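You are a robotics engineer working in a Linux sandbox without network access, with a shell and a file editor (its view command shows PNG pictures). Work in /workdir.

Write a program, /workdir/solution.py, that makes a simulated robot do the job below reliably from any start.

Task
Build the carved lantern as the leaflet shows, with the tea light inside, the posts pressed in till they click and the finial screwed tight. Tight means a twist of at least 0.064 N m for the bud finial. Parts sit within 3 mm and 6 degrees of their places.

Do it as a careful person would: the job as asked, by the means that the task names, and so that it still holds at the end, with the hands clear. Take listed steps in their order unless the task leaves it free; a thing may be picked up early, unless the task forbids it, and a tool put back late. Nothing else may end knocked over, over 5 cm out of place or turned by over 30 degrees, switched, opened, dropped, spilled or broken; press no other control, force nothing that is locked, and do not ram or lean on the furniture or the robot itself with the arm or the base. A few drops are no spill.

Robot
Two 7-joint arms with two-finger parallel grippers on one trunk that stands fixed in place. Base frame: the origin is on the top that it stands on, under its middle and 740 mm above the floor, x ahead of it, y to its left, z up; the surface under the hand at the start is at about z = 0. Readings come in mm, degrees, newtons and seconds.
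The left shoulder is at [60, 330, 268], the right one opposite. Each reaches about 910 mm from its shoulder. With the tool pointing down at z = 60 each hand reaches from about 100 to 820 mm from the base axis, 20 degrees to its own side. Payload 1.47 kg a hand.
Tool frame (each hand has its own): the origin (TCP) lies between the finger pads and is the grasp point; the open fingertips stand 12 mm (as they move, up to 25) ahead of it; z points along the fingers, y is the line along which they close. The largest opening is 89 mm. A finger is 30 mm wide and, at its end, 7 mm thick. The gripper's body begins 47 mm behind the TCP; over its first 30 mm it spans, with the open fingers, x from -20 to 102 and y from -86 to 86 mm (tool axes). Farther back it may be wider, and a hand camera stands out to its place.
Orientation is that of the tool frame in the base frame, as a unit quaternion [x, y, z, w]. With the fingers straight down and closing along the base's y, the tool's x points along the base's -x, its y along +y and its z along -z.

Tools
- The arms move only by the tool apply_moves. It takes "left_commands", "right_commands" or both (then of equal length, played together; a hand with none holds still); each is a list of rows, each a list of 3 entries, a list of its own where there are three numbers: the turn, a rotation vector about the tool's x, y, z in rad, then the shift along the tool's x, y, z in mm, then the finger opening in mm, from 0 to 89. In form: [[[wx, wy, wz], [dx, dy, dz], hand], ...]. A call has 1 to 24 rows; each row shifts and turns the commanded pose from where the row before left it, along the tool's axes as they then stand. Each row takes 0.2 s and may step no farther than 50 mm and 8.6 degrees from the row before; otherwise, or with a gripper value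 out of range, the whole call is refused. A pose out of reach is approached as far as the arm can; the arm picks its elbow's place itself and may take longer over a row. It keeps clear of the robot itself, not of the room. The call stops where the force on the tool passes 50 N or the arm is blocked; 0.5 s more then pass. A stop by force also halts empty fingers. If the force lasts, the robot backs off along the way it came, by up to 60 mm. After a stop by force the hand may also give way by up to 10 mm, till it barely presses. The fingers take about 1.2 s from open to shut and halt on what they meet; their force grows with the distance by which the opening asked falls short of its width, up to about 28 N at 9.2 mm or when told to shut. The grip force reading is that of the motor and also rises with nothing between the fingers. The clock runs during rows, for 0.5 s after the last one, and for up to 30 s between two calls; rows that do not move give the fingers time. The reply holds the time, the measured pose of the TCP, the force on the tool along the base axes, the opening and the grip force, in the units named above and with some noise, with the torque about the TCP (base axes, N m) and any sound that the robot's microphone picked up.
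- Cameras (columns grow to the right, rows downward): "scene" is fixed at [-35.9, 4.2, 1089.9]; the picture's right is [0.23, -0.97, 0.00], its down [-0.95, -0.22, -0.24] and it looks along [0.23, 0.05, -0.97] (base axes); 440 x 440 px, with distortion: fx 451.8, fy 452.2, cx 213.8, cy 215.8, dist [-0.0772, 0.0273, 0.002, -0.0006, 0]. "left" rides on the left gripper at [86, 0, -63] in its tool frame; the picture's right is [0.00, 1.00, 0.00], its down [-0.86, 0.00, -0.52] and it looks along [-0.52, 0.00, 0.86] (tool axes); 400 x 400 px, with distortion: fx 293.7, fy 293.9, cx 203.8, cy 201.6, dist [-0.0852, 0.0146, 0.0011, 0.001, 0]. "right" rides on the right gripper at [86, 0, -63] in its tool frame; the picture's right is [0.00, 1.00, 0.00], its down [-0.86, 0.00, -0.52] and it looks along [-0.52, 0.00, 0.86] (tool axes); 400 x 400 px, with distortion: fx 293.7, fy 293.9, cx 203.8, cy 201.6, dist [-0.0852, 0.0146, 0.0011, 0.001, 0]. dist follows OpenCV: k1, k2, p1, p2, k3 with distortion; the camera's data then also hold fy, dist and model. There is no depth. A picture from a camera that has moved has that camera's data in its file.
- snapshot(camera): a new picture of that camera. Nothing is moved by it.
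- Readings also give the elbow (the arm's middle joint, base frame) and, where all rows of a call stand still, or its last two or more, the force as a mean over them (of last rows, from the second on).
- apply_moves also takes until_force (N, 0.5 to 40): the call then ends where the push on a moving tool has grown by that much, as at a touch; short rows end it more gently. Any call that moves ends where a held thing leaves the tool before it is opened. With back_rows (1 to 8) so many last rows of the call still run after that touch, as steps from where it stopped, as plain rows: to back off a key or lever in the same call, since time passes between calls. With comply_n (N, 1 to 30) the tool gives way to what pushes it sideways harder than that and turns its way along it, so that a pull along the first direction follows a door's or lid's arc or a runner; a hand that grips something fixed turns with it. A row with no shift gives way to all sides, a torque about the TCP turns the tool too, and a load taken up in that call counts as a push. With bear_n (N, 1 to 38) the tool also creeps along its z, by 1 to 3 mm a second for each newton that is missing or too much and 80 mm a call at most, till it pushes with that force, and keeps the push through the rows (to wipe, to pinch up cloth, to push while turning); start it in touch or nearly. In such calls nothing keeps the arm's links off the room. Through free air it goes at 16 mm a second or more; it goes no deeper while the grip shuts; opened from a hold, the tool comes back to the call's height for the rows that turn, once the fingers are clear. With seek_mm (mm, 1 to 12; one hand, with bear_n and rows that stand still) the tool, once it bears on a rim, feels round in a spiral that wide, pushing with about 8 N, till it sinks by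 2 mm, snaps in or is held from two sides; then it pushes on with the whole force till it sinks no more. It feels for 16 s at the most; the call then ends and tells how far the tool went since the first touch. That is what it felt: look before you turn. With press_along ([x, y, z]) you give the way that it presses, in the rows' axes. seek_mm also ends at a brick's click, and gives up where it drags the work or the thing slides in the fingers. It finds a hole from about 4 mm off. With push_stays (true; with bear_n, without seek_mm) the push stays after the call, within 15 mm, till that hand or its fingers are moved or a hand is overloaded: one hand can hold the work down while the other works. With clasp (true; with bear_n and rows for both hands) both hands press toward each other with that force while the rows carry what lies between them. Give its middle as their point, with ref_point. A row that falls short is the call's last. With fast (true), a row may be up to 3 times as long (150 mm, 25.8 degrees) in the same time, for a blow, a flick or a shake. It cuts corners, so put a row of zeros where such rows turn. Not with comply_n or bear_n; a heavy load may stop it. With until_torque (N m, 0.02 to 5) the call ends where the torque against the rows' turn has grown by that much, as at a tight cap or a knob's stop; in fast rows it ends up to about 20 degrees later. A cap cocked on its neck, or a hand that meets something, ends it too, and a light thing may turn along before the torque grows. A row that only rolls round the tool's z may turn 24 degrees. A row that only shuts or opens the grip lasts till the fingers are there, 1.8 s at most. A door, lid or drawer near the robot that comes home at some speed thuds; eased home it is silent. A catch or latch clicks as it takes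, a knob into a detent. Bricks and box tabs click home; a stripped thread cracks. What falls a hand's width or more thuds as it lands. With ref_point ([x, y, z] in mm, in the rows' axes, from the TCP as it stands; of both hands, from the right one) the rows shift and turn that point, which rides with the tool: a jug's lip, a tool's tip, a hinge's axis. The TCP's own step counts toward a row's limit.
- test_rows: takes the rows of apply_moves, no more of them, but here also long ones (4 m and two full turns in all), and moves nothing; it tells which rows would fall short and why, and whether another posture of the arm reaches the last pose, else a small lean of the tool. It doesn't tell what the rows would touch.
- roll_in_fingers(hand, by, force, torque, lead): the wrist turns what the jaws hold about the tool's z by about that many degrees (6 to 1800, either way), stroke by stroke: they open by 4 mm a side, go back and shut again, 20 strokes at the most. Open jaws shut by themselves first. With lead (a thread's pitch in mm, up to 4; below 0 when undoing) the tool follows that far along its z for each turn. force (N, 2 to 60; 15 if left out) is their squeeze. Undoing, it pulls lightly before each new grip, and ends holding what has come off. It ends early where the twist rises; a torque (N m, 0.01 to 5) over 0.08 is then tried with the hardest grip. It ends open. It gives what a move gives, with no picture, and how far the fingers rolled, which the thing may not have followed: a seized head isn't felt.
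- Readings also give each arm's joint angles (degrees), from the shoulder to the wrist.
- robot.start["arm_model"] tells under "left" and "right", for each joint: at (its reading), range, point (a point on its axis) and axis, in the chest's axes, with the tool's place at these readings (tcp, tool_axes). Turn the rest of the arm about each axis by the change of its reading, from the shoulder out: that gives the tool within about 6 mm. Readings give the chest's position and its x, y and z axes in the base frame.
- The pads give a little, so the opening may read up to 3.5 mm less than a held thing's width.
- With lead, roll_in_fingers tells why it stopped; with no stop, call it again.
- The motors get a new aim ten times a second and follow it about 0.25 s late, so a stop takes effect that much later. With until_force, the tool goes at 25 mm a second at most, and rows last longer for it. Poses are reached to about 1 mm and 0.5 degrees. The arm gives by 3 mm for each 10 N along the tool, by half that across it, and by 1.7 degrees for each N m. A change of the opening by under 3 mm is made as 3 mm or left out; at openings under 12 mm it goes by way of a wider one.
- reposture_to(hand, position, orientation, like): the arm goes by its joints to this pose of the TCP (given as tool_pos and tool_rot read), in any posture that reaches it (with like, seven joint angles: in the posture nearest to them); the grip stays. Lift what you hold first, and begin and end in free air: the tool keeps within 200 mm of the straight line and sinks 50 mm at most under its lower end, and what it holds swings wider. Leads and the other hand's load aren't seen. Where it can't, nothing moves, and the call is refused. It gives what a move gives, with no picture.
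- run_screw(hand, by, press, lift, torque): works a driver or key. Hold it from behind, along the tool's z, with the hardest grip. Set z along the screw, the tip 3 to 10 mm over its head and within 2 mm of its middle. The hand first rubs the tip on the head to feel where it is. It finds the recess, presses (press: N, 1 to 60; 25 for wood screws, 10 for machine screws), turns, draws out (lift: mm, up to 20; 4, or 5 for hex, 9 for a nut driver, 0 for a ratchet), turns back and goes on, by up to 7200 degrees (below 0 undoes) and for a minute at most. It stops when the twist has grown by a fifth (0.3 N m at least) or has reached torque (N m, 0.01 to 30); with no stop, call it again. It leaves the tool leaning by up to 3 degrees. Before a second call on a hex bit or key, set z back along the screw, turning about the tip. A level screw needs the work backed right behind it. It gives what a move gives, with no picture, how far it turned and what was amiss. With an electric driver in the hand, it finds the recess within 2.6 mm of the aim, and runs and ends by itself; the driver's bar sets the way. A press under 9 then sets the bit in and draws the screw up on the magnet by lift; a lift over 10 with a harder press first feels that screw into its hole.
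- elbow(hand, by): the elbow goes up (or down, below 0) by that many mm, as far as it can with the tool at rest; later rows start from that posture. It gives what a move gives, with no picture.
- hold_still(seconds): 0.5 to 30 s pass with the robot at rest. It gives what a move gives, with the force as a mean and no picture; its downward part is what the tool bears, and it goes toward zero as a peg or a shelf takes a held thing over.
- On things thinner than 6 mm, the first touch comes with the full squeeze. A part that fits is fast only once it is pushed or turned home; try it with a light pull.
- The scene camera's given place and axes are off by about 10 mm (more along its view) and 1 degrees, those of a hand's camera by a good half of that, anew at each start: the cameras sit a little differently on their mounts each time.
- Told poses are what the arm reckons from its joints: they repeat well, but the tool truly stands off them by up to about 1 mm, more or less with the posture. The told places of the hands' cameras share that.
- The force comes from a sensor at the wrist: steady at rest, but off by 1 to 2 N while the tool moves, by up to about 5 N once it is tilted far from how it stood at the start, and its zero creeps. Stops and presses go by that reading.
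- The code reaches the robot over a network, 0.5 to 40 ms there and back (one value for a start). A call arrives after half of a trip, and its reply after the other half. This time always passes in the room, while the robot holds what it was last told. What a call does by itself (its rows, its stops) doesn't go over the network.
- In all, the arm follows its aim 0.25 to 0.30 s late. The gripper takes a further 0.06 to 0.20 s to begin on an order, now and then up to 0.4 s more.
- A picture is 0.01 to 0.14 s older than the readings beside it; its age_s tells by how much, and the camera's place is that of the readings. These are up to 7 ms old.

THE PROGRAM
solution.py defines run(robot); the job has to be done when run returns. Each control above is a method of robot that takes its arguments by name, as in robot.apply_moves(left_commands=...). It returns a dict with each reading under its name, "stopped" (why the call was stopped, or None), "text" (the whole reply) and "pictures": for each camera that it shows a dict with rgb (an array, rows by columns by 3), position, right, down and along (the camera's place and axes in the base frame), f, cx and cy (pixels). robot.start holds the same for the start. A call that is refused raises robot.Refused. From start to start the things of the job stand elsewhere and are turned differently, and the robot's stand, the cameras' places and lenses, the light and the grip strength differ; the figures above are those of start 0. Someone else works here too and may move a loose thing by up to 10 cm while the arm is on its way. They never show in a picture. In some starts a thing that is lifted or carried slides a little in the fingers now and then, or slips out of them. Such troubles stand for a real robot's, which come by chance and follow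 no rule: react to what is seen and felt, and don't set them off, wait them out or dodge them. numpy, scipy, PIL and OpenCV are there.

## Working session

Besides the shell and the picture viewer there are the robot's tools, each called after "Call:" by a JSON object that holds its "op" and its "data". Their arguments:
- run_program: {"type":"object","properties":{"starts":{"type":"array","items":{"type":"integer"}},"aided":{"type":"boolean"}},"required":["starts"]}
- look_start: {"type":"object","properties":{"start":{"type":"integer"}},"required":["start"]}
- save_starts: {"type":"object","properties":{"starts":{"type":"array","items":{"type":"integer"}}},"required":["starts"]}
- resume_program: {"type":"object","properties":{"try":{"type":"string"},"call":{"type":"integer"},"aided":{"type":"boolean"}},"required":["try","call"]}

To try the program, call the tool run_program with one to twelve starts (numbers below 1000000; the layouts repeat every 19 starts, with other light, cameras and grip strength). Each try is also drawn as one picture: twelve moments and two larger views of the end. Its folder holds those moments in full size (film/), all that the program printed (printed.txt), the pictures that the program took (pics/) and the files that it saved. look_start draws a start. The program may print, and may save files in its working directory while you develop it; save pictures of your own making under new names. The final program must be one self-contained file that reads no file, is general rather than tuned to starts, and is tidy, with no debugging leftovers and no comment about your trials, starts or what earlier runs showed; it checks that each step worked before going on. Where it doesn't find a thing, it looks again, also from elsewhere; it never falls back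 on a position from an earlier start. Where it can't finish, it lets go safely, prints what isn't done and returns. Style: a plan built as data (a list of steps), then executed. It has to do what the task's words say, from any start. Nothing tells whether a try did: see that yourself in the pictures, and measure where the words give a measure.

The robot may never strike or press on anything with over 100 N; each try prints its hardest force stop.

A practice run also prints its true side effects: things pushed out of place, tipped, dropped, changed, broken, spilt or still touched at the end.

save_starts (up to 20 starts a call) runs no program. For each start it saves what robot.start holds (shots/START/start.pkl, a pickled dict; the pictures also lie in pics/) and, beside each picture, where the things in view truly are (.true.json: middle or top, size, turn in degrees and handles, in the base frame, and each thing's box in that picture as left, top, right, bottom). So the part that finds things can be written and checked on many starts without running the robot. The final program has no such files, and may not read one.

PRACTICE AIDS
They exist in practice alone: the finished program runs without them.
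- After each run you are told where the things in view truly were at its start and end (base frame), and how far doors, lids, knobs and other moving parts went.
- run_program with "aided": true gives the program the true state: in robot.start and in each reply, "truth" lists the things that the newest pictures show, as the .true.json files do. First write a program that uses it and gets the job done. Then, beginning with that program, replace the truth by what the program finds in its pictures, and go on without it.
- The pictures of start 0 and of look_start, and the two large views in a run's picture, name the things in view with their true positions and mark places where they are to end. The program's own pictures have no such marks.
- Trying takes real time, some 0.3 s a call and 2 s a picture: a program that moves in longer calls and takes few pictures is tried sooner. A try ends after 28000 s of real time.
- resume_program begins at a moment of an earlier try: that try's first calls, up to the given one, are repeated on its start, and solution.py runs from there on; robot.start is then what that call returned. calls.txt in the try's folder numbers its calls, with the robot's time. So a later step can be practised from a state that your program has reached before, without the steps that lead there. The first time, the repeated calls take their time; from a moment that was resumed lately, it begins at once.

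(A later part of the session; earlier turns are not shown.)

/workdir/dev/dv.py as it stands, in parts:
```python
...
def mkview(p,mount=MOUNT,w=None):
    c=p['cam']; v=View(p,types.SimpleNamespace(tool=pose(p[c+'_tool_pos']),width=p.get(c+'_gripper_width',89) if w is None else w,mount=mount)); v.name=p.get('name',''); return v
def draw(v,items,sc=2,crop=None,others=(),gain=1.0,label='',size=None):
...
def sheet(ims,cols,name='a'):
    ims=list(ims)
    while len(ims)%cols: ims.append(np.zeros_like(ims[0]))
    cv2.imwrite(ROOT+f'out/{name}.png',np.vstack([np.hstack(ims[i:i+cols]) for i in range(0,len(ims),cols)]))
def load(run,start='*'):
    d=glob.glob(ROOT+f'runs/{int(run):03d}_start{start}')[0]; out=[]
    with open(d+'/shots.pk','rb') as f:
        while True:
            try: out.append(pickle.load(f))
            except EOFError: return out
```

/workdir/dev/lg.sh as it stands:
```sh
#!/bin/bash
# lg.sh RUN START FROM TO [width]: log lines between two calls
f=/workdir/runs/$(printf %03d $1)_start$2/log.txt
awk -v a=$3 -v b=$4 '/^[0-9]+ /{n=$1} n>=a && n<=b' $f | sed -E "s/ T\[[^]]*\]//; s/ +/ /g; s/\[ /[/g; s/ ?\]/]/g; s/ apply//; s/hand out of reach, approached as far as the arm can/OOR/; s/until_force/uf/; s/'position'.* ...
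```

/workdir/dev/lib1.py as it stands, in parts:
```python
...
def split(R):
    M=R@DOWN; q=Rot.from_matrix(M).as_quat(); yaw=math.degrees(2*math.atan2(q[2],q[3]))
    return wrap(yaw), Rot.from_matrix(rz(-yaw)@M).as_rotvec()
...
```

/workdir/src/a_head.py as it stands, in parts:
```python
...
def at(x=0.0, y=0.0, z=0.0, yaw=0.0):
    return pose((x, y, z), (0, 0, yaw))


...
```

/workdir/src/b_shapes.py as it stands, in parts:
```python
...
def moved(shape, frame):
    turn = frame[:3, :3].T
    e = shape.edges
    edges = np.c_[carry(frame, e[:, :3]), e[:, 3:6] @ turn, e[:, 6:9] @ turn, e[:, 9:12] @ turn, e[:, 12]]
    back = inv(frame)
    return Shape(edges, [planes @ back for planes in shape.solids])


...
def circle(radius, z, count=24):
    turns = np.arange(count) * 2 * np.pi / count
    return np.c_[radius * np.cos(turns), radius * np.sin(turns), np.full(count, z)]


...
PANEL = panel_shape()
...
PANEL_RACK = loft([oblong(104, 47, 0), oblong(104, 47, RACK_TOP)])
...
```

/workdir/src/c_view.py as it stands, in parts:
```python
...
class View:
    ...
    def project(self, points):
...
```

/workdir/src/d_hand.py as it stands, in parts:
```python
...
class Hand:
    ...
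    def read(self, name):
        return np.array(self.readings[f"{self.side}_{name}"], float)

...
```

```bash
cd /workdir; dev/lg.sh 21 7 149 180 170 | grep -v "test ok"; echo; dev/lg.sh 21 9 149 186 170 | grep -v "test ok"
```

```text
149 l [411.1 61.4 183.9] y135.0 [0.04 -0.11] F[-0.2, 0.1, 0.7] w64.7 g0.1 J7 -9.1 el563 
150 l [410.5 61.7 85.] y135.0 [0.24 -0.27] F[0.0, -0.3, 0.6] w64.7 g0.1 J7 -2.3 el550 
151 snap left # 24
sight cup follow [-0.55 -0.14 0.08 0. 0. 0.] 0.83 120 | [-0.61 -0.14 0.05 0. 0. 0.] 0.84 121 
152 l [409.9 61.1 77.5] y135.0 [0.15 -0.06] F[-0.2, 0.3, 0.5] w64.7 g0.0 J7 -1.4 el548 
153 l [410.3 61.5 30.4] y135.0 [0.19 -0.17] F[-0.4, 0.5, 0.4] w64.7 g0.1 J7 4.9 el532 {'uf': 5} 
154 snap left # 25
sight cup follow [0.35 -0.3 -0.01 0. 0. 0.] 0.62 91 | [0.4 -0.35 0.03 0. 0. 0.] 0.62 91 
155 l [409.8 61.5 31.2] y135.0 [0. -0.] F[-0.2, -0.2, 0.8] w47.3 g20.5 J7 5.2 el533 
156 l [410.2 61.6 56.1] y135.0 [-0.11 -0.04] F[-0.3, 0.6, 0.3] w36.1 g0.6 J7 2.1 el542 ['stopped in row 4 (left hand): the held thing left the tool; the commanded pose is
! c156 s1 put the cup in the bas: the left hand did not get to where it was sent (stopped in row 4 (left hand): the held thing left the tool; the commanded pose is now th
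plan cup left 3.63 LOAD [59. 0. -0. 151. -2. 29. -0.]
158 l [243.9 19.6 214.3] y118.7 [-0.26 -0.02] F[-0.2, 0.2, 1.0] w0.0 g15.5 J7 -16.9 el549 
! c158 s1 put the cup in the bas: the cup slipped out of the fingers
159 snap left # 26
162 l [257.8 62.3 373.1] y70.4 [-0.21 31.11] F[-1.2, 0.2, 0.7] w0.0 g16.0 J7 -80.6 el530 
163 l [258.4 61.3 373.] y70.6 [-0.13 30.92] F[-1.2, 0.4, 0.5] w0.0 g16.0 J7 -80.4 el530 
164 snap left # 27
167 l [200.5 26.6 372.8] y170.9 [0.33 31.11] F[0.3, 0.4, 1.1] w0.0 g15.6 J7 22.6 el387 
168 l [200.6 26.6 372.8] y170.8 [0.31 30.97] F[0.3, 0.3, 0.9] w0.0 g15.7 J7 22.4 el388 
169 repos l [199.6 26.4 372.5] y170.7 [0.04 31.09] F[-0.1, 0.7, 0.9] w0.0 g15.1 J7 79.1 el530 {like: [85.38, -38.20, 0.0, 133.15, -30.75, 78.59, 81.0]} 
170 l [199.6 26.7 372.6] y170.7 [0.04 31.09] F[-0.3, 0.3, 0.9] w0.0 g15.4 J7 79.0 el530 
171 snap left # 28
find cup [411.28 61.28 0. 0. 0. 0.] 0.83 1.41 0.0
plan cup left 4.11 [37. 15. -0. 135. -2. 30. -36.] [59. 0. -0. 151. -2. 29. 30.]
173 l [411.5 60.8 295.2] y104.8 [0.28 -0.36] F[-0.5, 0.0, 0.5] w65.2 g0.2 J7 -26.5 el558 
174 l [411.4 61. 330.3] y105.1 [0.09 0.07] F[-1.1, 0.3, 0.7] w65.2 g0.0 J7 -26.3 el558 
175 repos l [411.2 61. 330.1] y105.0 [0.16 -0.02] F[-0.9, 0.2, 1.5] w65.2 g0.0 J7 -37.9 el565 {like: [37.08, -7.20, 0.0, 108.03, -0.35, 79.15, -36.0]} 
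176 l [411.9 61.6 85.8] y105.0 [0.23 -0.11] F[-0.9, 0.4, 0.9] w65.2 g0.1 J7 -37.6 el551 
177 snap left # 29
sight cup follow [-0.45 0.34 0.07 0. 0. 0.] 0.81 116 | [-0.49 0.38 0.04 0. 0. 0.] 0.81 117 
178 l [410.9 61.6 77.7] y105.0 [-0.34 -0.12] F[0.2, 0.3, 0.4] w65.2 g0.0 J7 -36.8 el550 
179 l [411. 62. 31.4] y105.0 [-0.34 -0.12] F[-0.1, -0.2, 1.0] w65.2 g0.0 J7 -36.3 el537 {'uf': 5} 
180 snap left # 30
sight cup follow [0.12 0.07 0.08 0. 0. 0.] 0.63 93 | [0.12 0.07 0.07 0. 0. 0.] 0.64 94 

149 snap right # 24
sight cup follow [-0.24 -0.76 0.1 0. 0. 0.] 0.84 123 | [-0.25 -0.88 0.04 0. 0. 0.] 0.8 117 
150 r [129. -79.8 77.5] y-90.1 [-0. 0.16] F[0.2, -0.2, -0.1] w64.8 g0.0 J7 -33.6 el544 
151 r [129. -80. 30.5] y-90.1 [-0. 0.] F[0.5, 0.1, 0.0] w64.8 g0.1 J7 -32.0 el561 {'uf': 5} 
152 snap right # 25
sight cup follow [0. 0.24 0.05 0. 0. 0.] 0.62 90 | [0. 0.28 0.07 0. 0. 0.] 0.62 90 
153 r [129. -79.6 30.9] y-90.1 [-0. 0.] F[0.1, 0.1, 0.2] w48.0 g22.8 J7 -31.9 el561 
154 r [129.5 -80. 56.] y-90.1 [-0. 0.16] F[0.4, 0.0, -0.8] w48.0 g22.4 J7 -33.1 el553 
156 r [139.6 -66.7 213.4] y-93.6 [0.15 0.33] F[0.4, 0.3, 0.5] w28.5 g1.5 J7 -30.9 el511 ['stopped in row 5 (right hand): the held thing left the tool; the commanded pose 
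! c156 s1 put the cup in the bas: the right hand did not get to where it was sent (stopped in row 5 (right hand): the held thing left the tool; the commanded pose is now 
plan cup right 3.95 LOAD [59. 15. 0. 131. 1. 34. 42.]
158 r [294.9 64. 213.8] y-164.4 [-0.11 0.02] F[0.5, 0.2, 0.3] w0.0 g12.9 J7 42.5 el562 
! c158 s1 put the cup in the bas: the cup slipped out of the fingers
159 snap right # 26
161 r [273.9 -547.6 330.4] y132.8 [-0.35 0.22] F[0.2, 0.0, -0.1] w0.0 g12.9 J7 9.4 el537 
162 r [250.6 -559.7 330.8] y129.4 [-0.35 0.21] F[0.5, 0.1, 0.0] w0.0 g13.0 J7 9.4 el533 
163 r [250.6 -559.7 330.4] y129.4 [0.2 -0.16] F[0.4, 0.0, 0.0] w0.0 g13.3 J7 9.6 el534 
166 l [306.1 104.4 371.6] y81.3 [0.12 30.94] F[0.3, 0.6, 0.6] w88.8 g0.0 J7 -81.8 el531 
167 l [307.2 104.5 370.6] y81.5 [0.24 31.03] F[0.3, 0.5, 0.8] w88.8 g0.0 J7 -81.9 el531 
168 snap left # 27
171 l [252.7 69.2 370.9] y-178.3 [-0.01 31.43] F[-0.9, 0.8, 0.5] w88.8 g0.1 J7 19.5 el371 
172 l [252.7 69.2 371.] y-178.5 [0.07 31.32] F[-0.7, 0.7, 0.5] w88.8 g0.0 J7 19.3 el371 
173 repos l [253.1 69. 371.7] y-178.5 [0.07 30.85] F[-0.9, 0.6, 0.6] w88.8 g0.0 J7 78.3 el525 {like: [74.27, -40.47, 0.0, 134.69, -30.77, 79.05, 81.0]} 
174 l [253. 69.3 371.8] y-178.5 [0.07 30.85] F[-0.9, 0.8, 0.7] w88.8 g0.0 J7 78.2 el525 
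175 snap left # 28
find cup [128.57 -79.38 0. 0. 0. 0.] 0.85 1.52 0.0
plan cup right 5.03 [76. -14. -0. 171. 4. 22. 42.] [59. 15. 0. 131. 1. 34. 72.]
177 l [250.5 559.8 330.1] y-129.7 [0.2 0.16] F[0.0, 0.1, 0.2] w88.8 g0.0 J7 48.4 el419 
178 l [250.5 559.7 330.1] y-129.7 [0.2 0.16] F[0.0, 0.2, 0.2] w88.8 g0.0 J7 48.4 el419 
179 repos l [250.8 559.7 330.] y-129.4 [0.1 -0.05] F[-0.2, 0.3, 0.4] w88.8 g0.1 J7 0.3 el537 {like: [-51.46, -35.29, 0.0, 131.58, -0.44, 83.69, 2.99]} 
180 l [249.4 560.4 329.9] y-129.4 [0.15 0.05] F[0.0, 0.3, 0.1] w88.8 g0.1 J7 0.2 el537 
182 r [126.7 -80.4 184.9] y-149.9 [0.36 0.02] F[0.2, 0.0, -0.3] w64.8 g0.0 J7 16.7 el478 
183 r [127.2 -80.3 86.4] y-149.9 [-0.06 -0.22] F[0.5, 0.1, 0.4] w64.8 g0.1 J7 14.7 el514 
184 snap right # 29
sight cup follow [-0.95 -0.65 0.11 0. 0. 0.] 0.83 121 | [-1.05 -0.73 0.03 0. 0. 0.] 0.81 118 
185 r [126.4 -79.6 78.5] y-149.9 [-0.17 -0.19] F[0.5, 0.2, 0.1] w64.8 g0.2 J7 14.7 el519 
186 r [127.7 -79.8 32.1] y-149.9 [-0.14 -0.08] F[0.1, -0.4, 0.5] w64.8 g0.1 J7 17.8 el552 {'uf': 5} 
```

```bash
cd /workdir; dev/lg.sh 21 9 408 445 190 | grep -v "test ok" | sed 's/ F\[[^]]*\]//'; cd dev; python3 - <<'E'
from dv import *
P=load(21,9)
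print([(i,p['call']) for i,p in enumerate(P) if 405<p['call']<450])
E
```

```text
408 l [249.9 60.3 233.9] y91.3 [0.32 -0.] w6.1 g22.1 J7 -43.2 el548 
offer (0, 0)
409 l [249.9 60.8 228.7] y91.3 [0.32 -0.] w6.1 g22.3 J7 -43.2 el548 {'uf': 4} 
410 l [249.6 60.6 217.8] y91.3 [0.16 -0.] w6.1 g22.4 J7 -43.2 el549 {'uf': 3} 
411 l [249.3 60.5 146.2] y90.8 [-0.16 0.] w6.1 g22.5 J7 -42.7 el557 {'uf': 5} 
412 l [249.6 60.1 117.8] y90.6 [-0.16 0.] w6.1 g22.0 J7 -42.0 el561 {'uf': 5} ['TOUCH']
413 l [249.6 60.2 117.7] y90.6 [-0.16 0.] w22.1 g0.1 J7 -42.0 el561 
414 l [249.8 60.4 176.] y90.6 [-0.24 0.08] w22.1 g0.1 J7 -43.1 el553 
415 snap left # 68
rise panel follow [0.28 0.23 0.88 0. 0. -0.11] 0.98 50 | [0.28 -0.03 1.15 0. 0. -0.11] 0.98 50 
RISE panel 0.87
416 l [249.8 60.4 175.6] y90.6 [-0.16 0.] w22.1 g0.0 J7 -43.0 el553 
== state 416 next 16
===== 16 slide the second panel into its grooves
plan panel right 3.74 [35. -13. -0. 155. 2. 38. -57.] [56. -0. -0. 137. 1. 43. 54.]
418 l [250.1 560.3 329.1] y-129.6 [0.1 -0.05] w22.1 g0.0 J7 12.1 el531 
419 l [250.1 560.3 329.1] y-129.4 [-0.1 -0.21] w22.1 g0.1 J7 12.2 el531 
421 r [334.8 -139.3 195.] y-89.6 [0.24 -0.41] w25.6 g0.2 J7 -67.0 el550 
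422 r [334.9 -140. 154.2] y-89.8 [0. 0.16] w25.6 g0.2 J7 -66.8 el555 
423 snap right # 69
sight panel rack follow [-0.14 -1.25 0.03 0. 0. -0.05] 0.61 151 | [-0.09 2.71 0.02 0. 0. -0.06] 0.6 148 
424 r [335.2 -140.7 145.6] y-89.8 [0. 0.16] w25.6 g0.0 J7 -66.7 el557 
425 r [334.9 -140.5 96.7] y-89.8 [0.08 0.24] w25.6 g0.0 J7 -64.8 el563 {'uf': 5} 
426 snap right # 70
sight panel rack follow [-0.44 -1.64 0.07 0. 0. -0.02] 0.56 95 | [0.03 4.16 -0.03 0. 0. -0.1] 0.75 129 SHIFT
427 r [334.6 -140.9 153.9] y-90.3 [0.16 -0.16] w25.6 g0.0 J7 -65.6 el555 
! c427 s16 slide the second panel: the panel is not where it was
plan panel right 3.28 [30. -4. -0. 146. 0. 38. -60.] [56. -0. -0. 137. 1. 43. 54.]
429 r [387.5 -139.3 195.1] y-90.2 [-0.16 -0.16] w25.6 g0.1 J7 -66.9 el562 
430 r [386.8 -139.3 154.3] y-89.7 [-0. -0.16] w25.6 g0.0 J7 -66.2 el564 
431 snap right # 71
sight panel rack follow [-0.01 -0.21 0.02 0. 0. -0.13] 0.71 146 | [-0.02 -0.31 -0. 0. 0. -0.16] 0.67 138 
432 r [387.2 -139.2 145.9] y-90.1 [0.08 -0.08] w25.6 g0.0 J7 -65.4 el564 
433 r [387.5 -139.5 96.7] y-90.1 [0.08 -0.08] w25.6 g0.1 J7 -62.4 el564 {'uf': 5} 
434 snap right # 72
sight panel rack follow [-0. 0.6 -0.01 0. 0. -0.12] 0.87 131 | [-0.03 0.79 -0. 0. 0. -0.21] 0.81 122 
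435 r [387.5 -139.5 96.7] y-90.1 [0.08 -0.08] w6.1 g22.0 J7 -62.4 el564 
436 r [386.8 -139.5 120.9] y-90.2 [0.08 -0.08] w6.1 g22.4 J7 -64.1 el565 
438 r [295.9 15.2 280.4] y-179.0 [-0.11 0.] w6.1 g22.3 J7 38.3 el550 
439 r [295.7 15.7 270.3] y-178.9 [-0.11 0.] w6.1 g22.3 J7 38.3 el551 
440 snap right # 73
load follow [-0.06 0.16 -0. -0.04 0.02 0.13] 0.97 66 | [-1.2 0.03 1.08 -0.08 0.63 0.03] 0.97 67 
sight base follow [-0.45 0.2 0.02 0. 0. -0.] 0.86 940 | [-0.57 0.27 0.01 0. 0. -0.04] 0.85 933 
441 r [296.3 17. 234.4] y-178.9 [-0.11 0.] w6.1 g22.3 J7 39.2 el553 {'uf': 4} 
442 snap right # 74
load follow [-0.03 0.01 -0.01 -0. 0. 0.01] 0.99 67 | [-0.27 -0.02 0.24 -0.02 0.12 -0.02] 0.97 67 
sight base follow [-0.16 -0.06 0. 0. 0. -0.03] 0.85 909 | [-0.19 -0.06 -0. 0. 0. -0.04] 0.85 909 
443 r [296.4 17. 234.8] y-178.9 [-0.11 0.] w6.1 g21.7 J7 39.2 el553 
offer (0, 0)
444 r [295.2 16.6 229.9] y-178.9 [-0.11 0.] w6.1 g22.3 J7 39.2 el553 {'uf': 4} 
445 r [296.1 16. 219.2] y-178.9 [-0.11 0.] w6.1 g22.2 J7 39.5 el553 {'uf': 3} 
[(67, 407), (68, 415), (69, 423), (70, 426), (71, 431), (72, 434), (73, 440), (74, 442)]
```

```bash
cd /workdir/dev; cat > k7.py <<'E'
from dv import *
P=load(21,9); ims=[]
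rack=at(231+78,-140)
for i in (69,70,71,72):
    p=P[i]; v=mkview(p,p['mount']); s=26 if i<71 else 78
    ims.append(draw(v,[(PANEL_RACK,rack),(PANEL,rack@at(s,0,4))],2.0,label=f'#{i}',others=moved(PANEL,rack@at(s,0,4)).solids*0))
    print([(t['name'][:9],t.get('centre') or t.get('middle')) for t in p['truth'] if 'panel' in t['name']])
sheet(ims,2)
E
python3 k7.py
```

```text
[('pierced p', [250.0, 61.0, 79.0]), ('pierced p', [283.0, -140.0, 57.0]), ('pierced p', [335.0, -140.0, 57.0]), ('pierced p', [387.0, -140.0, 57.0])]
[('pierced p', [250.0, 61.0, 79.0]), ('pierced p', [283.0, -140.0, 57.0]), ('pierced p', [335.0, -140.0, 57.0]), ('pierced p', [387.0, -140.0, 57.0])]
[('pierced p', [250.0, 61.0, 79.0]), ('pierced p', [283.0, -140.0, 57.0]), ('pierced p', [335.0, -140.0, 57.0]), ('pierced p', [387.0, -140.0, 57.0])]
[('pierced p', [250.0, 61.0, 79.0]), ('pierced p', [283.0, -140.0, 57.0]), ('pierced p', [335.0, -140.0, 57.0]), ('pierced p', [387.0, -140.0, 57.0])]
```

View /workdir/out/a.png

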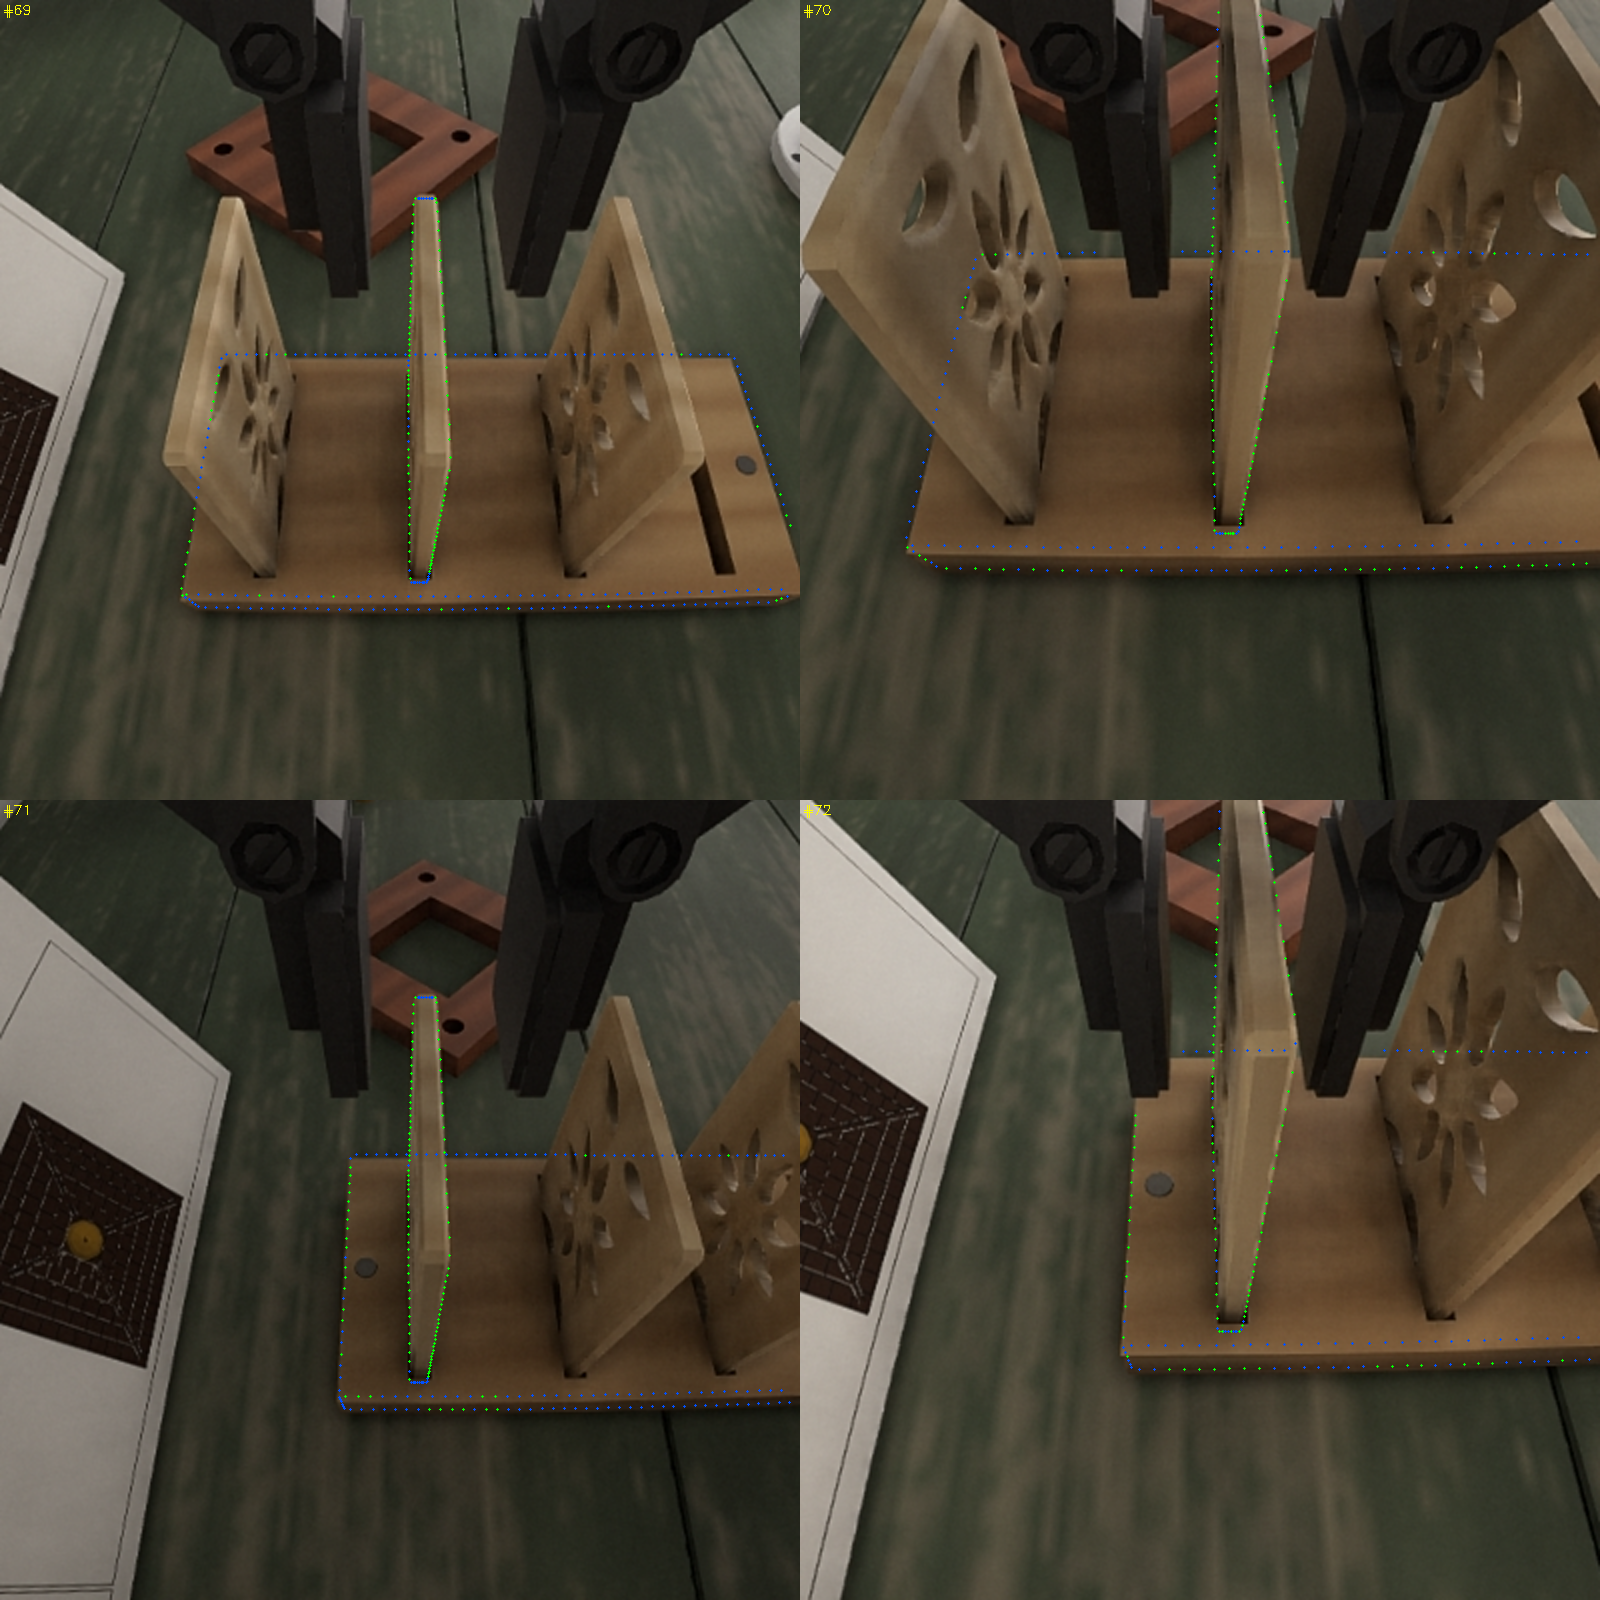

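```bash
cd /workdir; grep -E "^(19[0-9]) " runs/021_start6/log.txt | sed -E "s/ [TF]\[[^]]*\]//g; s/'position'.*'like'//" | cut -c1-330; echo; grep -E "^(20[2-9]) " runs/021_start11/log.txt | sed -E "s/ [TF]\[[^]]*\]//g; s/'position'.*'like'//" | cut -c1-330;echo; grep -E "^(19[7-9]) " runs/021_start12/log.txt | sed -E "s/ [TF]\[[^]]*\]//g; s/'position'.*'like'//" | cut -c1-330; grep -h " test " runs/021_start*/log.txt | grep -v "every row" | cut -c1-250 | head -20
```

```text
190 t203.8 apply r [270.8  19.5 126.4] y-125.4 [ 0.35 -0.31] w54.0 g0.0 J7 4.3 el563  
191 test right hand would fall short: row 11, 12 (row 11: the arm would meet the other arm; short by 11.0 mm and 6.0 degrees; no clear posture reaches the last pose from here; it does with the tool turned by [
192 t213.9 apply r [271.1  18.8 329.8] y-125.4 [ 0.15 -0.21] w41.9 g0.0 J7 3.1 el565  
193 t215.9 repos r [130.9 108.7 329.9] y-44.0 [-14.97  -0.09] w41.9 g0.0 J7 -58.8 el556 {: [76.51546597192105, 4.249176635883431, 0.0, 93.71235493713357, 7.546462547074385, 94.99911311934612, -59.999999999999986]} 
194 t216.6 apply r [131.3 108.7 325.4] y-44.2 [-15.07  -0.17] w41.9 g0.0 J7 -58.7 el556  ['right hand out of reach, approached as far as the arm can: row 1 (row 1: the arm would meet the other arm; short by 29.0 mm and 0.0 degrees)']
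195 test right hand would fall short: row 2, 3, 4, 5, 6, 7, 8, 9, 10, 11, 12, 13, 14, 15, 16, 17, 18, 19, 20, 21, 22, 23 (row 2: the arm would meet the other arm; short by 1.0 mm and 7.0 degrees; another postu
196 t225.9 apply r [131.2 108.8 330.1] y-44.2 [-14.95  -0.12] w41.9 g0.1 J7 -58.7 el556  
197 t230.1 repos r [131.3 108.7 330. ] y135.9 [14.96  0.1 ] w41.9 g0.1 J7 121.1 el556 {: [76.51546597192103, 4.249176635883403, 0.0, 93.71235493713361, 7.546462547074398, 94.99911311934609, 120.00000000000001]} 
198 t232.0 apply r [131.2 108.9  86.6] y136.0 [15.07  0.13] w41.9 g0.1 J7 118.8 el535  
199 snap right # 35

202 t226.6 apply l [470.4 189.5  28.4] y-152.1 [-0.22  0.06] w28.9 g22.9 J7 48.6 el538  
203 t227.9 apply l [470.  189.7  53.7] y-152.2 [-0.22  0.05] w28.9 g23.4 J7 48.1 el546  
204 test left hand would fall short: row 19, 20 (row 19: the arm would meet the other arm; short by 4.0 mm and 1.0 degrees; no clear posture reaches the last pose from here)
205 t230.2 apply l [469.3 190.6 355.3] y-152.1 [-0.22  0.06] w28.9 g23.0 J7 46.2 el566  
206 t232.3 repos l [ 178.7 -270.9  355.7] y90.2 [-0.32  0.16] w28.9 g22.6 J7 -10.5 el484 {: [78.48584127622892, 33.685648916106665, -0.0, 49.08201450911345, 0.09559185632453066, 97.14047766769932, -9.0]} 
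207 t233.2 apply l [ 181.2 -270.7  288.5] y90.2 [-0.32  0.32] w28.9 g22.8 J7 -10.5 el501  ['left hand out of reach, approached as far as the arm can: row 2 (row 2: the arm would meet the other arm; short by 5.0 mm and 0.0 degrees)']
208 test every row is in reach
209 t245.7 apply l [419.3 -10.8 211.6] y149.8 [-0.47 -0.01] w28.9 g22.9 J7 12.6 el554  

197 test every row is in reach
198 t230.2 apply r [525.7 -39.2 254.3] y-137.3 [ 0.47 -0.06] w64.8 g0.2 J7 -7.0 el538  
199 t232.3 apply r [371.5 224.4 227. ] y-105.1 [-0.03 -0.41] w64.8 g0.1 J7 -5.6 el472  
230 test right hand would fall short: row 7, 8 (row 7: joint 6, 7 at its end (1 is at the shoulder); short by 12.0 mm and 1.0 degrees; another posture of the arm reaches the last pose)
204 test left hand would fall short: row 19, 20 (row 19: the arm would meet the other arm; short by 4.0 mm and 1.0 degrees; no clear posture reaches the last pose from here)
191 test right hand would fall short: row 11, 12 (row 11: the arm would meet the other arm; short by 11.0 mm and 6.0 degrees; no clear posture reaches the last pose from here; it does with the tool turned by [
195 test right hand would fall short: row 2, 3, 4, 5, 6, 7, 8, 9, 10, 11, 12, 13, 14, 15, 16, 17, 18, 19, 20, 21, 22, 23 (row 2: the arm would meet the other arm; short by 1.0 mm and 7.0 degrees; another postu
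76 test right hand would fall short: row 4, 5, 6, 7, 8 (row 4: joint 2, 4 at its end (1 is at the shoulder); short by 9.0 mm and 6.0 degrees; another posture of the arm reaches the last pose)
109 test left hand would fall short: row 7, 8, 9, 10 (row 7: the arm would meet the other arm; short by 15.0 mm and 7.0 degrees; another posture of the arm reaches the last pose)
132 test left hand would fall short: row 6 (row 6: the arm would meet the other arm; short by 7.0 mm and 2.0 degrees; no clear posture reaches the last pose from here; it does with the tool turned by [-10.0, 1
```

```bash
cd /workdir; cat > dev/st.py <<'E'
import re,sys,glob
import numpy as np
for f in sorted(glob.glob(f'/workdir/runs/{int(sys.argv[1]):03d}_start*/log.txt'),key=lambda f:int(re.findall(r'start(\d+)',f)[0])):
    L=open(f).read().splitlines(); out=[]; step=''; n=0; offers={}; rises=[]; low=[]
    for i,l in enumerate(L):
        if re.match(r'\d+ ',l): n=int(l.split()[0])
        if l.startswith('====='): step=l.split()[1]
        if l.startswith('load'):
            v=[(np.array(a.split(),float),float(s)) for a,s in re.findall(r'\[([^]]*)\] ([\d.]+)',l)]
            best=v[1] if 'SHIFT' in l else v[0]; k=i+1
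            while k<len(L) and L[k].startswith('   slide'):
                a,s=re.findall(r'\[([^]]*)\] ([\d.]+)',L[k])[0]; k+=1
                if float(s)>best[1]+0.1: best=(np.array(a.split(),float),float(s))
            if np.abs(best[0]).max()>1.5: out.append(f"s{step}c{n}{best[0][[0,2,4]].round(1)}@{best[1]}")
            elif best[1]<0.6: low.append(f"s{step}c{n}@{best[1]}")
        if l.startswith('offer'): offers[step]=offers.get(step,0)+1
        if l.startswith('RISE'): rises.append(round(float(l.split()[-1]),1))
    print(f.split('/')[-2],'slides',*out,'| lowfit',*low,'| reoffers',{k:v for k,v in offers.items() if v>1},'| rise',*rises)
E
python3 dev/st.py 21; grep -h -E "^(rolled|twist|pressed)" runs/021_start[56]/log.txt | cut -c1-170
```

```text
021_start5 slides s16c409[-2.6  1.   0.2]@0.95 | lowfit s1c158@0.56 s1c160@0.58 | reoffers {} | rise 0.8 -0.4 1.2 0.2 1.0 1.1 0.3 1.0 1.0 1.2 0.0 -0.1
021_start6 slides s16c399[ 2.  -0.9  0.1]@0.97 | lowfit | reoffers {} | rise -0.0 -0.2 0.6 0.8 0.8 0.6 0.9 1.0 1.1 1.3 -0.1 -0.3
021_start7 slides s2c216[-1.6  1.  -0. ]@0.61 | lowfit s1c186@0.59 s1c188@0.58 s1c192@0.55 | reoffers {} | rise 0.2 -0.2
021_start8 slides | lowfit | reoffers {} | rise 0.2 -0.4
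021_start9 slides s17c464[-2.5  0.7  0.2]@0.96 | lowfit s2c231@0.58 | reoffers {} | rise -0.1 -0.6 1.2 1.1 0.8 1.0 0.9 1.1 1.1
021_start10 slides | lowfit | reoffers {} | rise -0.0 0.0
021_start11 slides | lowfit | reoffers {} | rise -0.3 -0.4
021_start12 slides | lowfit | reoffers {} | rise
pressed 0.4958081899197353 [0.1 0.5 1.3] heard: snap
pressed 0.5872561888507768 [ 0.6 -0.3  0.3] heard: snap
pressed 0.5908942513713136 [0.1 1.1 1.3] heard: snap
pressed 0.9189535818366714 [-0.7  1.4  1.8] heard: snap
rolled None -0.1111658334228025
rolled None 0.17512555668830032
rolled the twist at the wrist rose to the torque asked for 0.31798819014250057
twist 0.19999999999999998
pressed -0.10888461219405698 [0.6 1.4 1.3] heard: snap
pressed -0.04151558385022369 [0.2 0.4 0.8] heard: snap
pressed -0.3154789597012968 [0.4 0.8 1.2] heard: snap
pressed -0.11068287240078689 [0.5 0.4 0.9] heard: snap
rolled None 3.697559531444398
rolled None 0.21863766817511987
rolled the twist at the wrist rose to the torque asked for 0.7594126834410133
twist 0.21
```

```bash
cd /workdir; awk '/^===== 21/{p=1} p' runs/021_start5/log.txt | sed -E "s/ +/ /g; s/\[ /[/g; s/ t[0-9.]+ / /" | grep -v -E "^ (slide|at)|test" | cut -c1-190 | tail -42
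```

```text
567 apply r [227.9 -31.9 252.6] y-127.5 [0. -0.] F[-0.1, -0.1, -0.4] T[0.01, -0.01, 0.01] w28.4 g21.4 J7 0.0 el551 {'until_force': 4} 
568 apply r [228.5 -32. 245.5] y-127.5 [0. -0.] F[-0.3, -0.2, 0.8] T[0.01, -0.04, 0.0] w28.4 g22.0 J7 0.0 el552 {'until_force': 3} ['TOUCH']
569 snap right # 100
load follow [0.07 0.04 -0.09 -0. 0. 0. ] 0.72 47 | [0.6 -0.02 -0.45 -0. 0. 0. ] 0.8 52 SHIFT
570 apply r [228.5 -32. 245.5] y-127.5 [0. -0.] F[-0.1, -0.3, 0.6] T[0.03, -0.01, 0.0] w28.4 g21.5 J7 0.0 el552 {'until_force': 3} ['TOUCH']
571 roll_ r [228.4 -30.9 240.4] y51.8 [0. -0.] F[0.3, 0.1, 0.2] T[-0.02, 0.04, 0.0] w42.4 g0.0 J7 157.9 el500 {'by': 1080, 'lead': 1.0, 'torque': 0.1} ['fingers rolled: 1080.0', 'strokes: 7'
572 snap right # 101
rise finial follow [0. -0.62 -0.11 0. 0. 0. ] 0.38 29 | [-0.02 -0.62 -0.13 0. 0. 0. ] 0.38 29 
rolled None -0.1111658334228025
573 apply r [229. -32.2 239.7] y51.8 [0. -0.] F[0.4, -0.2, 0.0] T[0.02, 0.07, 0.0] w42.4 g0.0 J7 157.8 el500 
574 roll_ r [228.1 -31.7 236.8] y41.6 [-0.61 -0.63] F[0.4, 0.0, -0.2] T[-0.02, 0.05, 0.0] w42.4 g0.0 J7 168.0 el497 {'by': 1080, 'lead': 1.0, 'torque': 0.1} ['fingers rolled: 910.0', 'stroke
575 snap right # 102
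rise finial follow [0.02 -0.57 0.18 0. 0. 0. ] 0.75 58 | [0.04 -0.57 0.2 0. 0. 0. ] 0.75 58 
rolled None 0.17512555668830032
576 apply r [229. -32.1 239.9] y41.5 [0.08 0.21] F[0.8, -0.2, -0.1] T[0.01, 0.11, 0.0] w42.4 g0.2 J7 167.9 el501 
577 roll_ r [229.3 -32.4 239.2] y103.6 [0.07 -0.09] F[0.2, -0.4, 0.1] T[0.04, 0.04, 0.0] w42.4 g0.1 J7 114.7 el529 {'by': 1080, 'lead': 1.0, 'torque': 0.1} ['fingers rolled: 139.0', 'strokes
578 snap right # 103
rise finial follow [-0.14 0.33 0.32 0. 0. 0. ] 0.78 59 | [-0.08 0.38 0.43 0. 0. 0. ] 0.75 57 
rolled the twist at the wrist rose to the torque asked for 0.31798819014250057
579 apply r [228.6 -31.3 240.2] y103.6 [0.07 -0.09] F[0.6, -0.4, 0.2] T[0.04, 0.09, 0.0] w42.4 g0.0 J7 114.8 el530 
580 apply r [228.6 -31.4 240.2] y103.6 [0.07 -0.09] F[0.4, -0.4, 0.3] T[0.04, 0.06, 0.0] w42.4 g0.0 J7 114.8 el530 
== state 580 next 22
===== 22 twist the finial tight
581 apply r [228.1 -31.6 240.1] y-119.3 [-0.41 -0.02] F[0.3, -0.3, 0.0] T[0.02, 0.05, 0.0] w42.4 g0.2 J7 -8.8 el552 
582 hold_ r [228.1 -31.5 240.2] y-119.5 [-0.41 -0.02] F[0.3, -0.4, 0.1] T[0.04, 0.04, 0.01] w42.4 g0.0 J7 -8.7 el552 {'seconds': 1.0} 
583 apply r [228.1 -31.6 240.3] y-119.5 [-0.41 -0.02] F[0.5, -0.6, 0.5] T[0.03, 0.02, 0.0] w28.8 g22.0 J7 -8.7 el552 
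584 apply r [228.3 -31.6 240.3] y-119.9 [-0.41 -0.03] F[0.1, -0.5, 0.0] T[0.06, -0.01, 0.08] w28.8 g21.9 J7 -8.3 el552 
585 hold_ r [228.4 -31.6 240.3] y-120.0 [-0.41 -0.03] F[-0.1, -0.3, -0.3] T[0.02, 0.01, 0.08] w28.8 g21.8 J7 -8.2 el552 {'seconds': 1.0} 
586 apply r [228.3 -31.5 240.3] y-121.2 [-0.41 -0.03] F[0.5, -0.2, 0.0] T[0.04, 0.09, 0.05] w28.8 g22.1 J7 -7.1 el552 
587 hold_ r [228.3 -31.5 240.3] y-121.2 [-0.41 -0.03] F[0.4, -0.3, 0.3] T[0.02, 0.08, 0.06] w28.8 g22.5 J7 -7.0 el552 {'seconds': 1.0} 
588 apply r [228.4 -31.5 240.3] y-122.1 [-0.41 -0.03] F[0.9, -0.6, 0.0] T[0.05, 0.06, 0.09] w28.8 g22.1 J7 -6.3 el552 
589 hold_ r [228.3 -31.5 240.3] y-122.1 [-0.41 -0.03] F[1.0, -0.7, 0.2] T[0.04, 0.08, 0.08] w28.8 g22.1 J7 -6.2 el552 {'seconds': 1.0} 
590 apply r [228.5 -31.4 240.3] y-122.7 [-0.26 0.01] F[1.4, 0.0, 0.1] T[0.01, 0.06, 0.23] w28.8 g21.9 J7 -5.7 el552 
591 hold_ r [228.5 -31.4 240.3] y-122.8 [-0.26 0.01] F[1.4, 0.4, -0.1] T[-0.01, 0.07, 0.21] w28.8 g22.3 J7 -5.7 el552 {'seconds': 1.0} 
twist 0.19999999999999998
592 apply r [228.4 -31.4 240.3] y-123.3 [-0.41 -0.04] F[0.5, -0.3, 0.0] T[0.02, 0.08, 0.0] w44.4 g0.0 J7 -5.2 el551 
593 apply r [228.6 -31.9 285.4] y-123.3 [-0.3 0.16] F[0.2, -0.2, -0.2] T[0.02, 0.03, 0.0] w44.4 g0.1 J7 -5.2 el550 
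594 apply r [228.3 -31.5 285.1] y-123.3 [-0.41 -0.04] F[0.4, -0.3, -0.3] T[0.03, 0.05, 0.0] w44.4 g0.1 J7 -5.2 el550 
== state 594 next 23
BUILT 594 calls 1684 s
596 apply r [250.2 -560.4 329.5] y129.6 [-0.05 -0.15] F[0.5, 0.1, 0.2] T[-0.03, 0.09, 0.0] w44.4 g0.0 J7 16.9 el524 
597 apply r [250.7 -560.4 329.7] y129.7 [0.1 -0.21] F[0.2, 0.0, 0.2] T[-0.02, 0.04, 0.0] w44.4 g0.1 J7 16.9 el524 
```

```bash
cd /workdir/dev; cat > k8.py <<'E'
from dv import *
ims=[]
for st in (5,6,7,8,9,10,11,12):
    P=load(21,st)
    for side,sg in (('left',1),('right',-1)):
        c=[p for p in P[:24] if p['cam']==side]; p=max(c,key=lambda p:sg*p[side+'_tool_pos'][1])
        v=mkview(p); im=draw(v,[],1.0,label=f'{st} {side}')
        for q in ((295,737*sg,0),(60,330*sg,0),(500,700*sg,0)):
            u=399-v.project(np.array([q],float))[0]; cv2.circle(im,tuple(int(t) for t in u),5,(0,0,255),2)
        ims.append(im)
sheet(ims,4)
E
python3 k8.py
```

```text
(no output)
```

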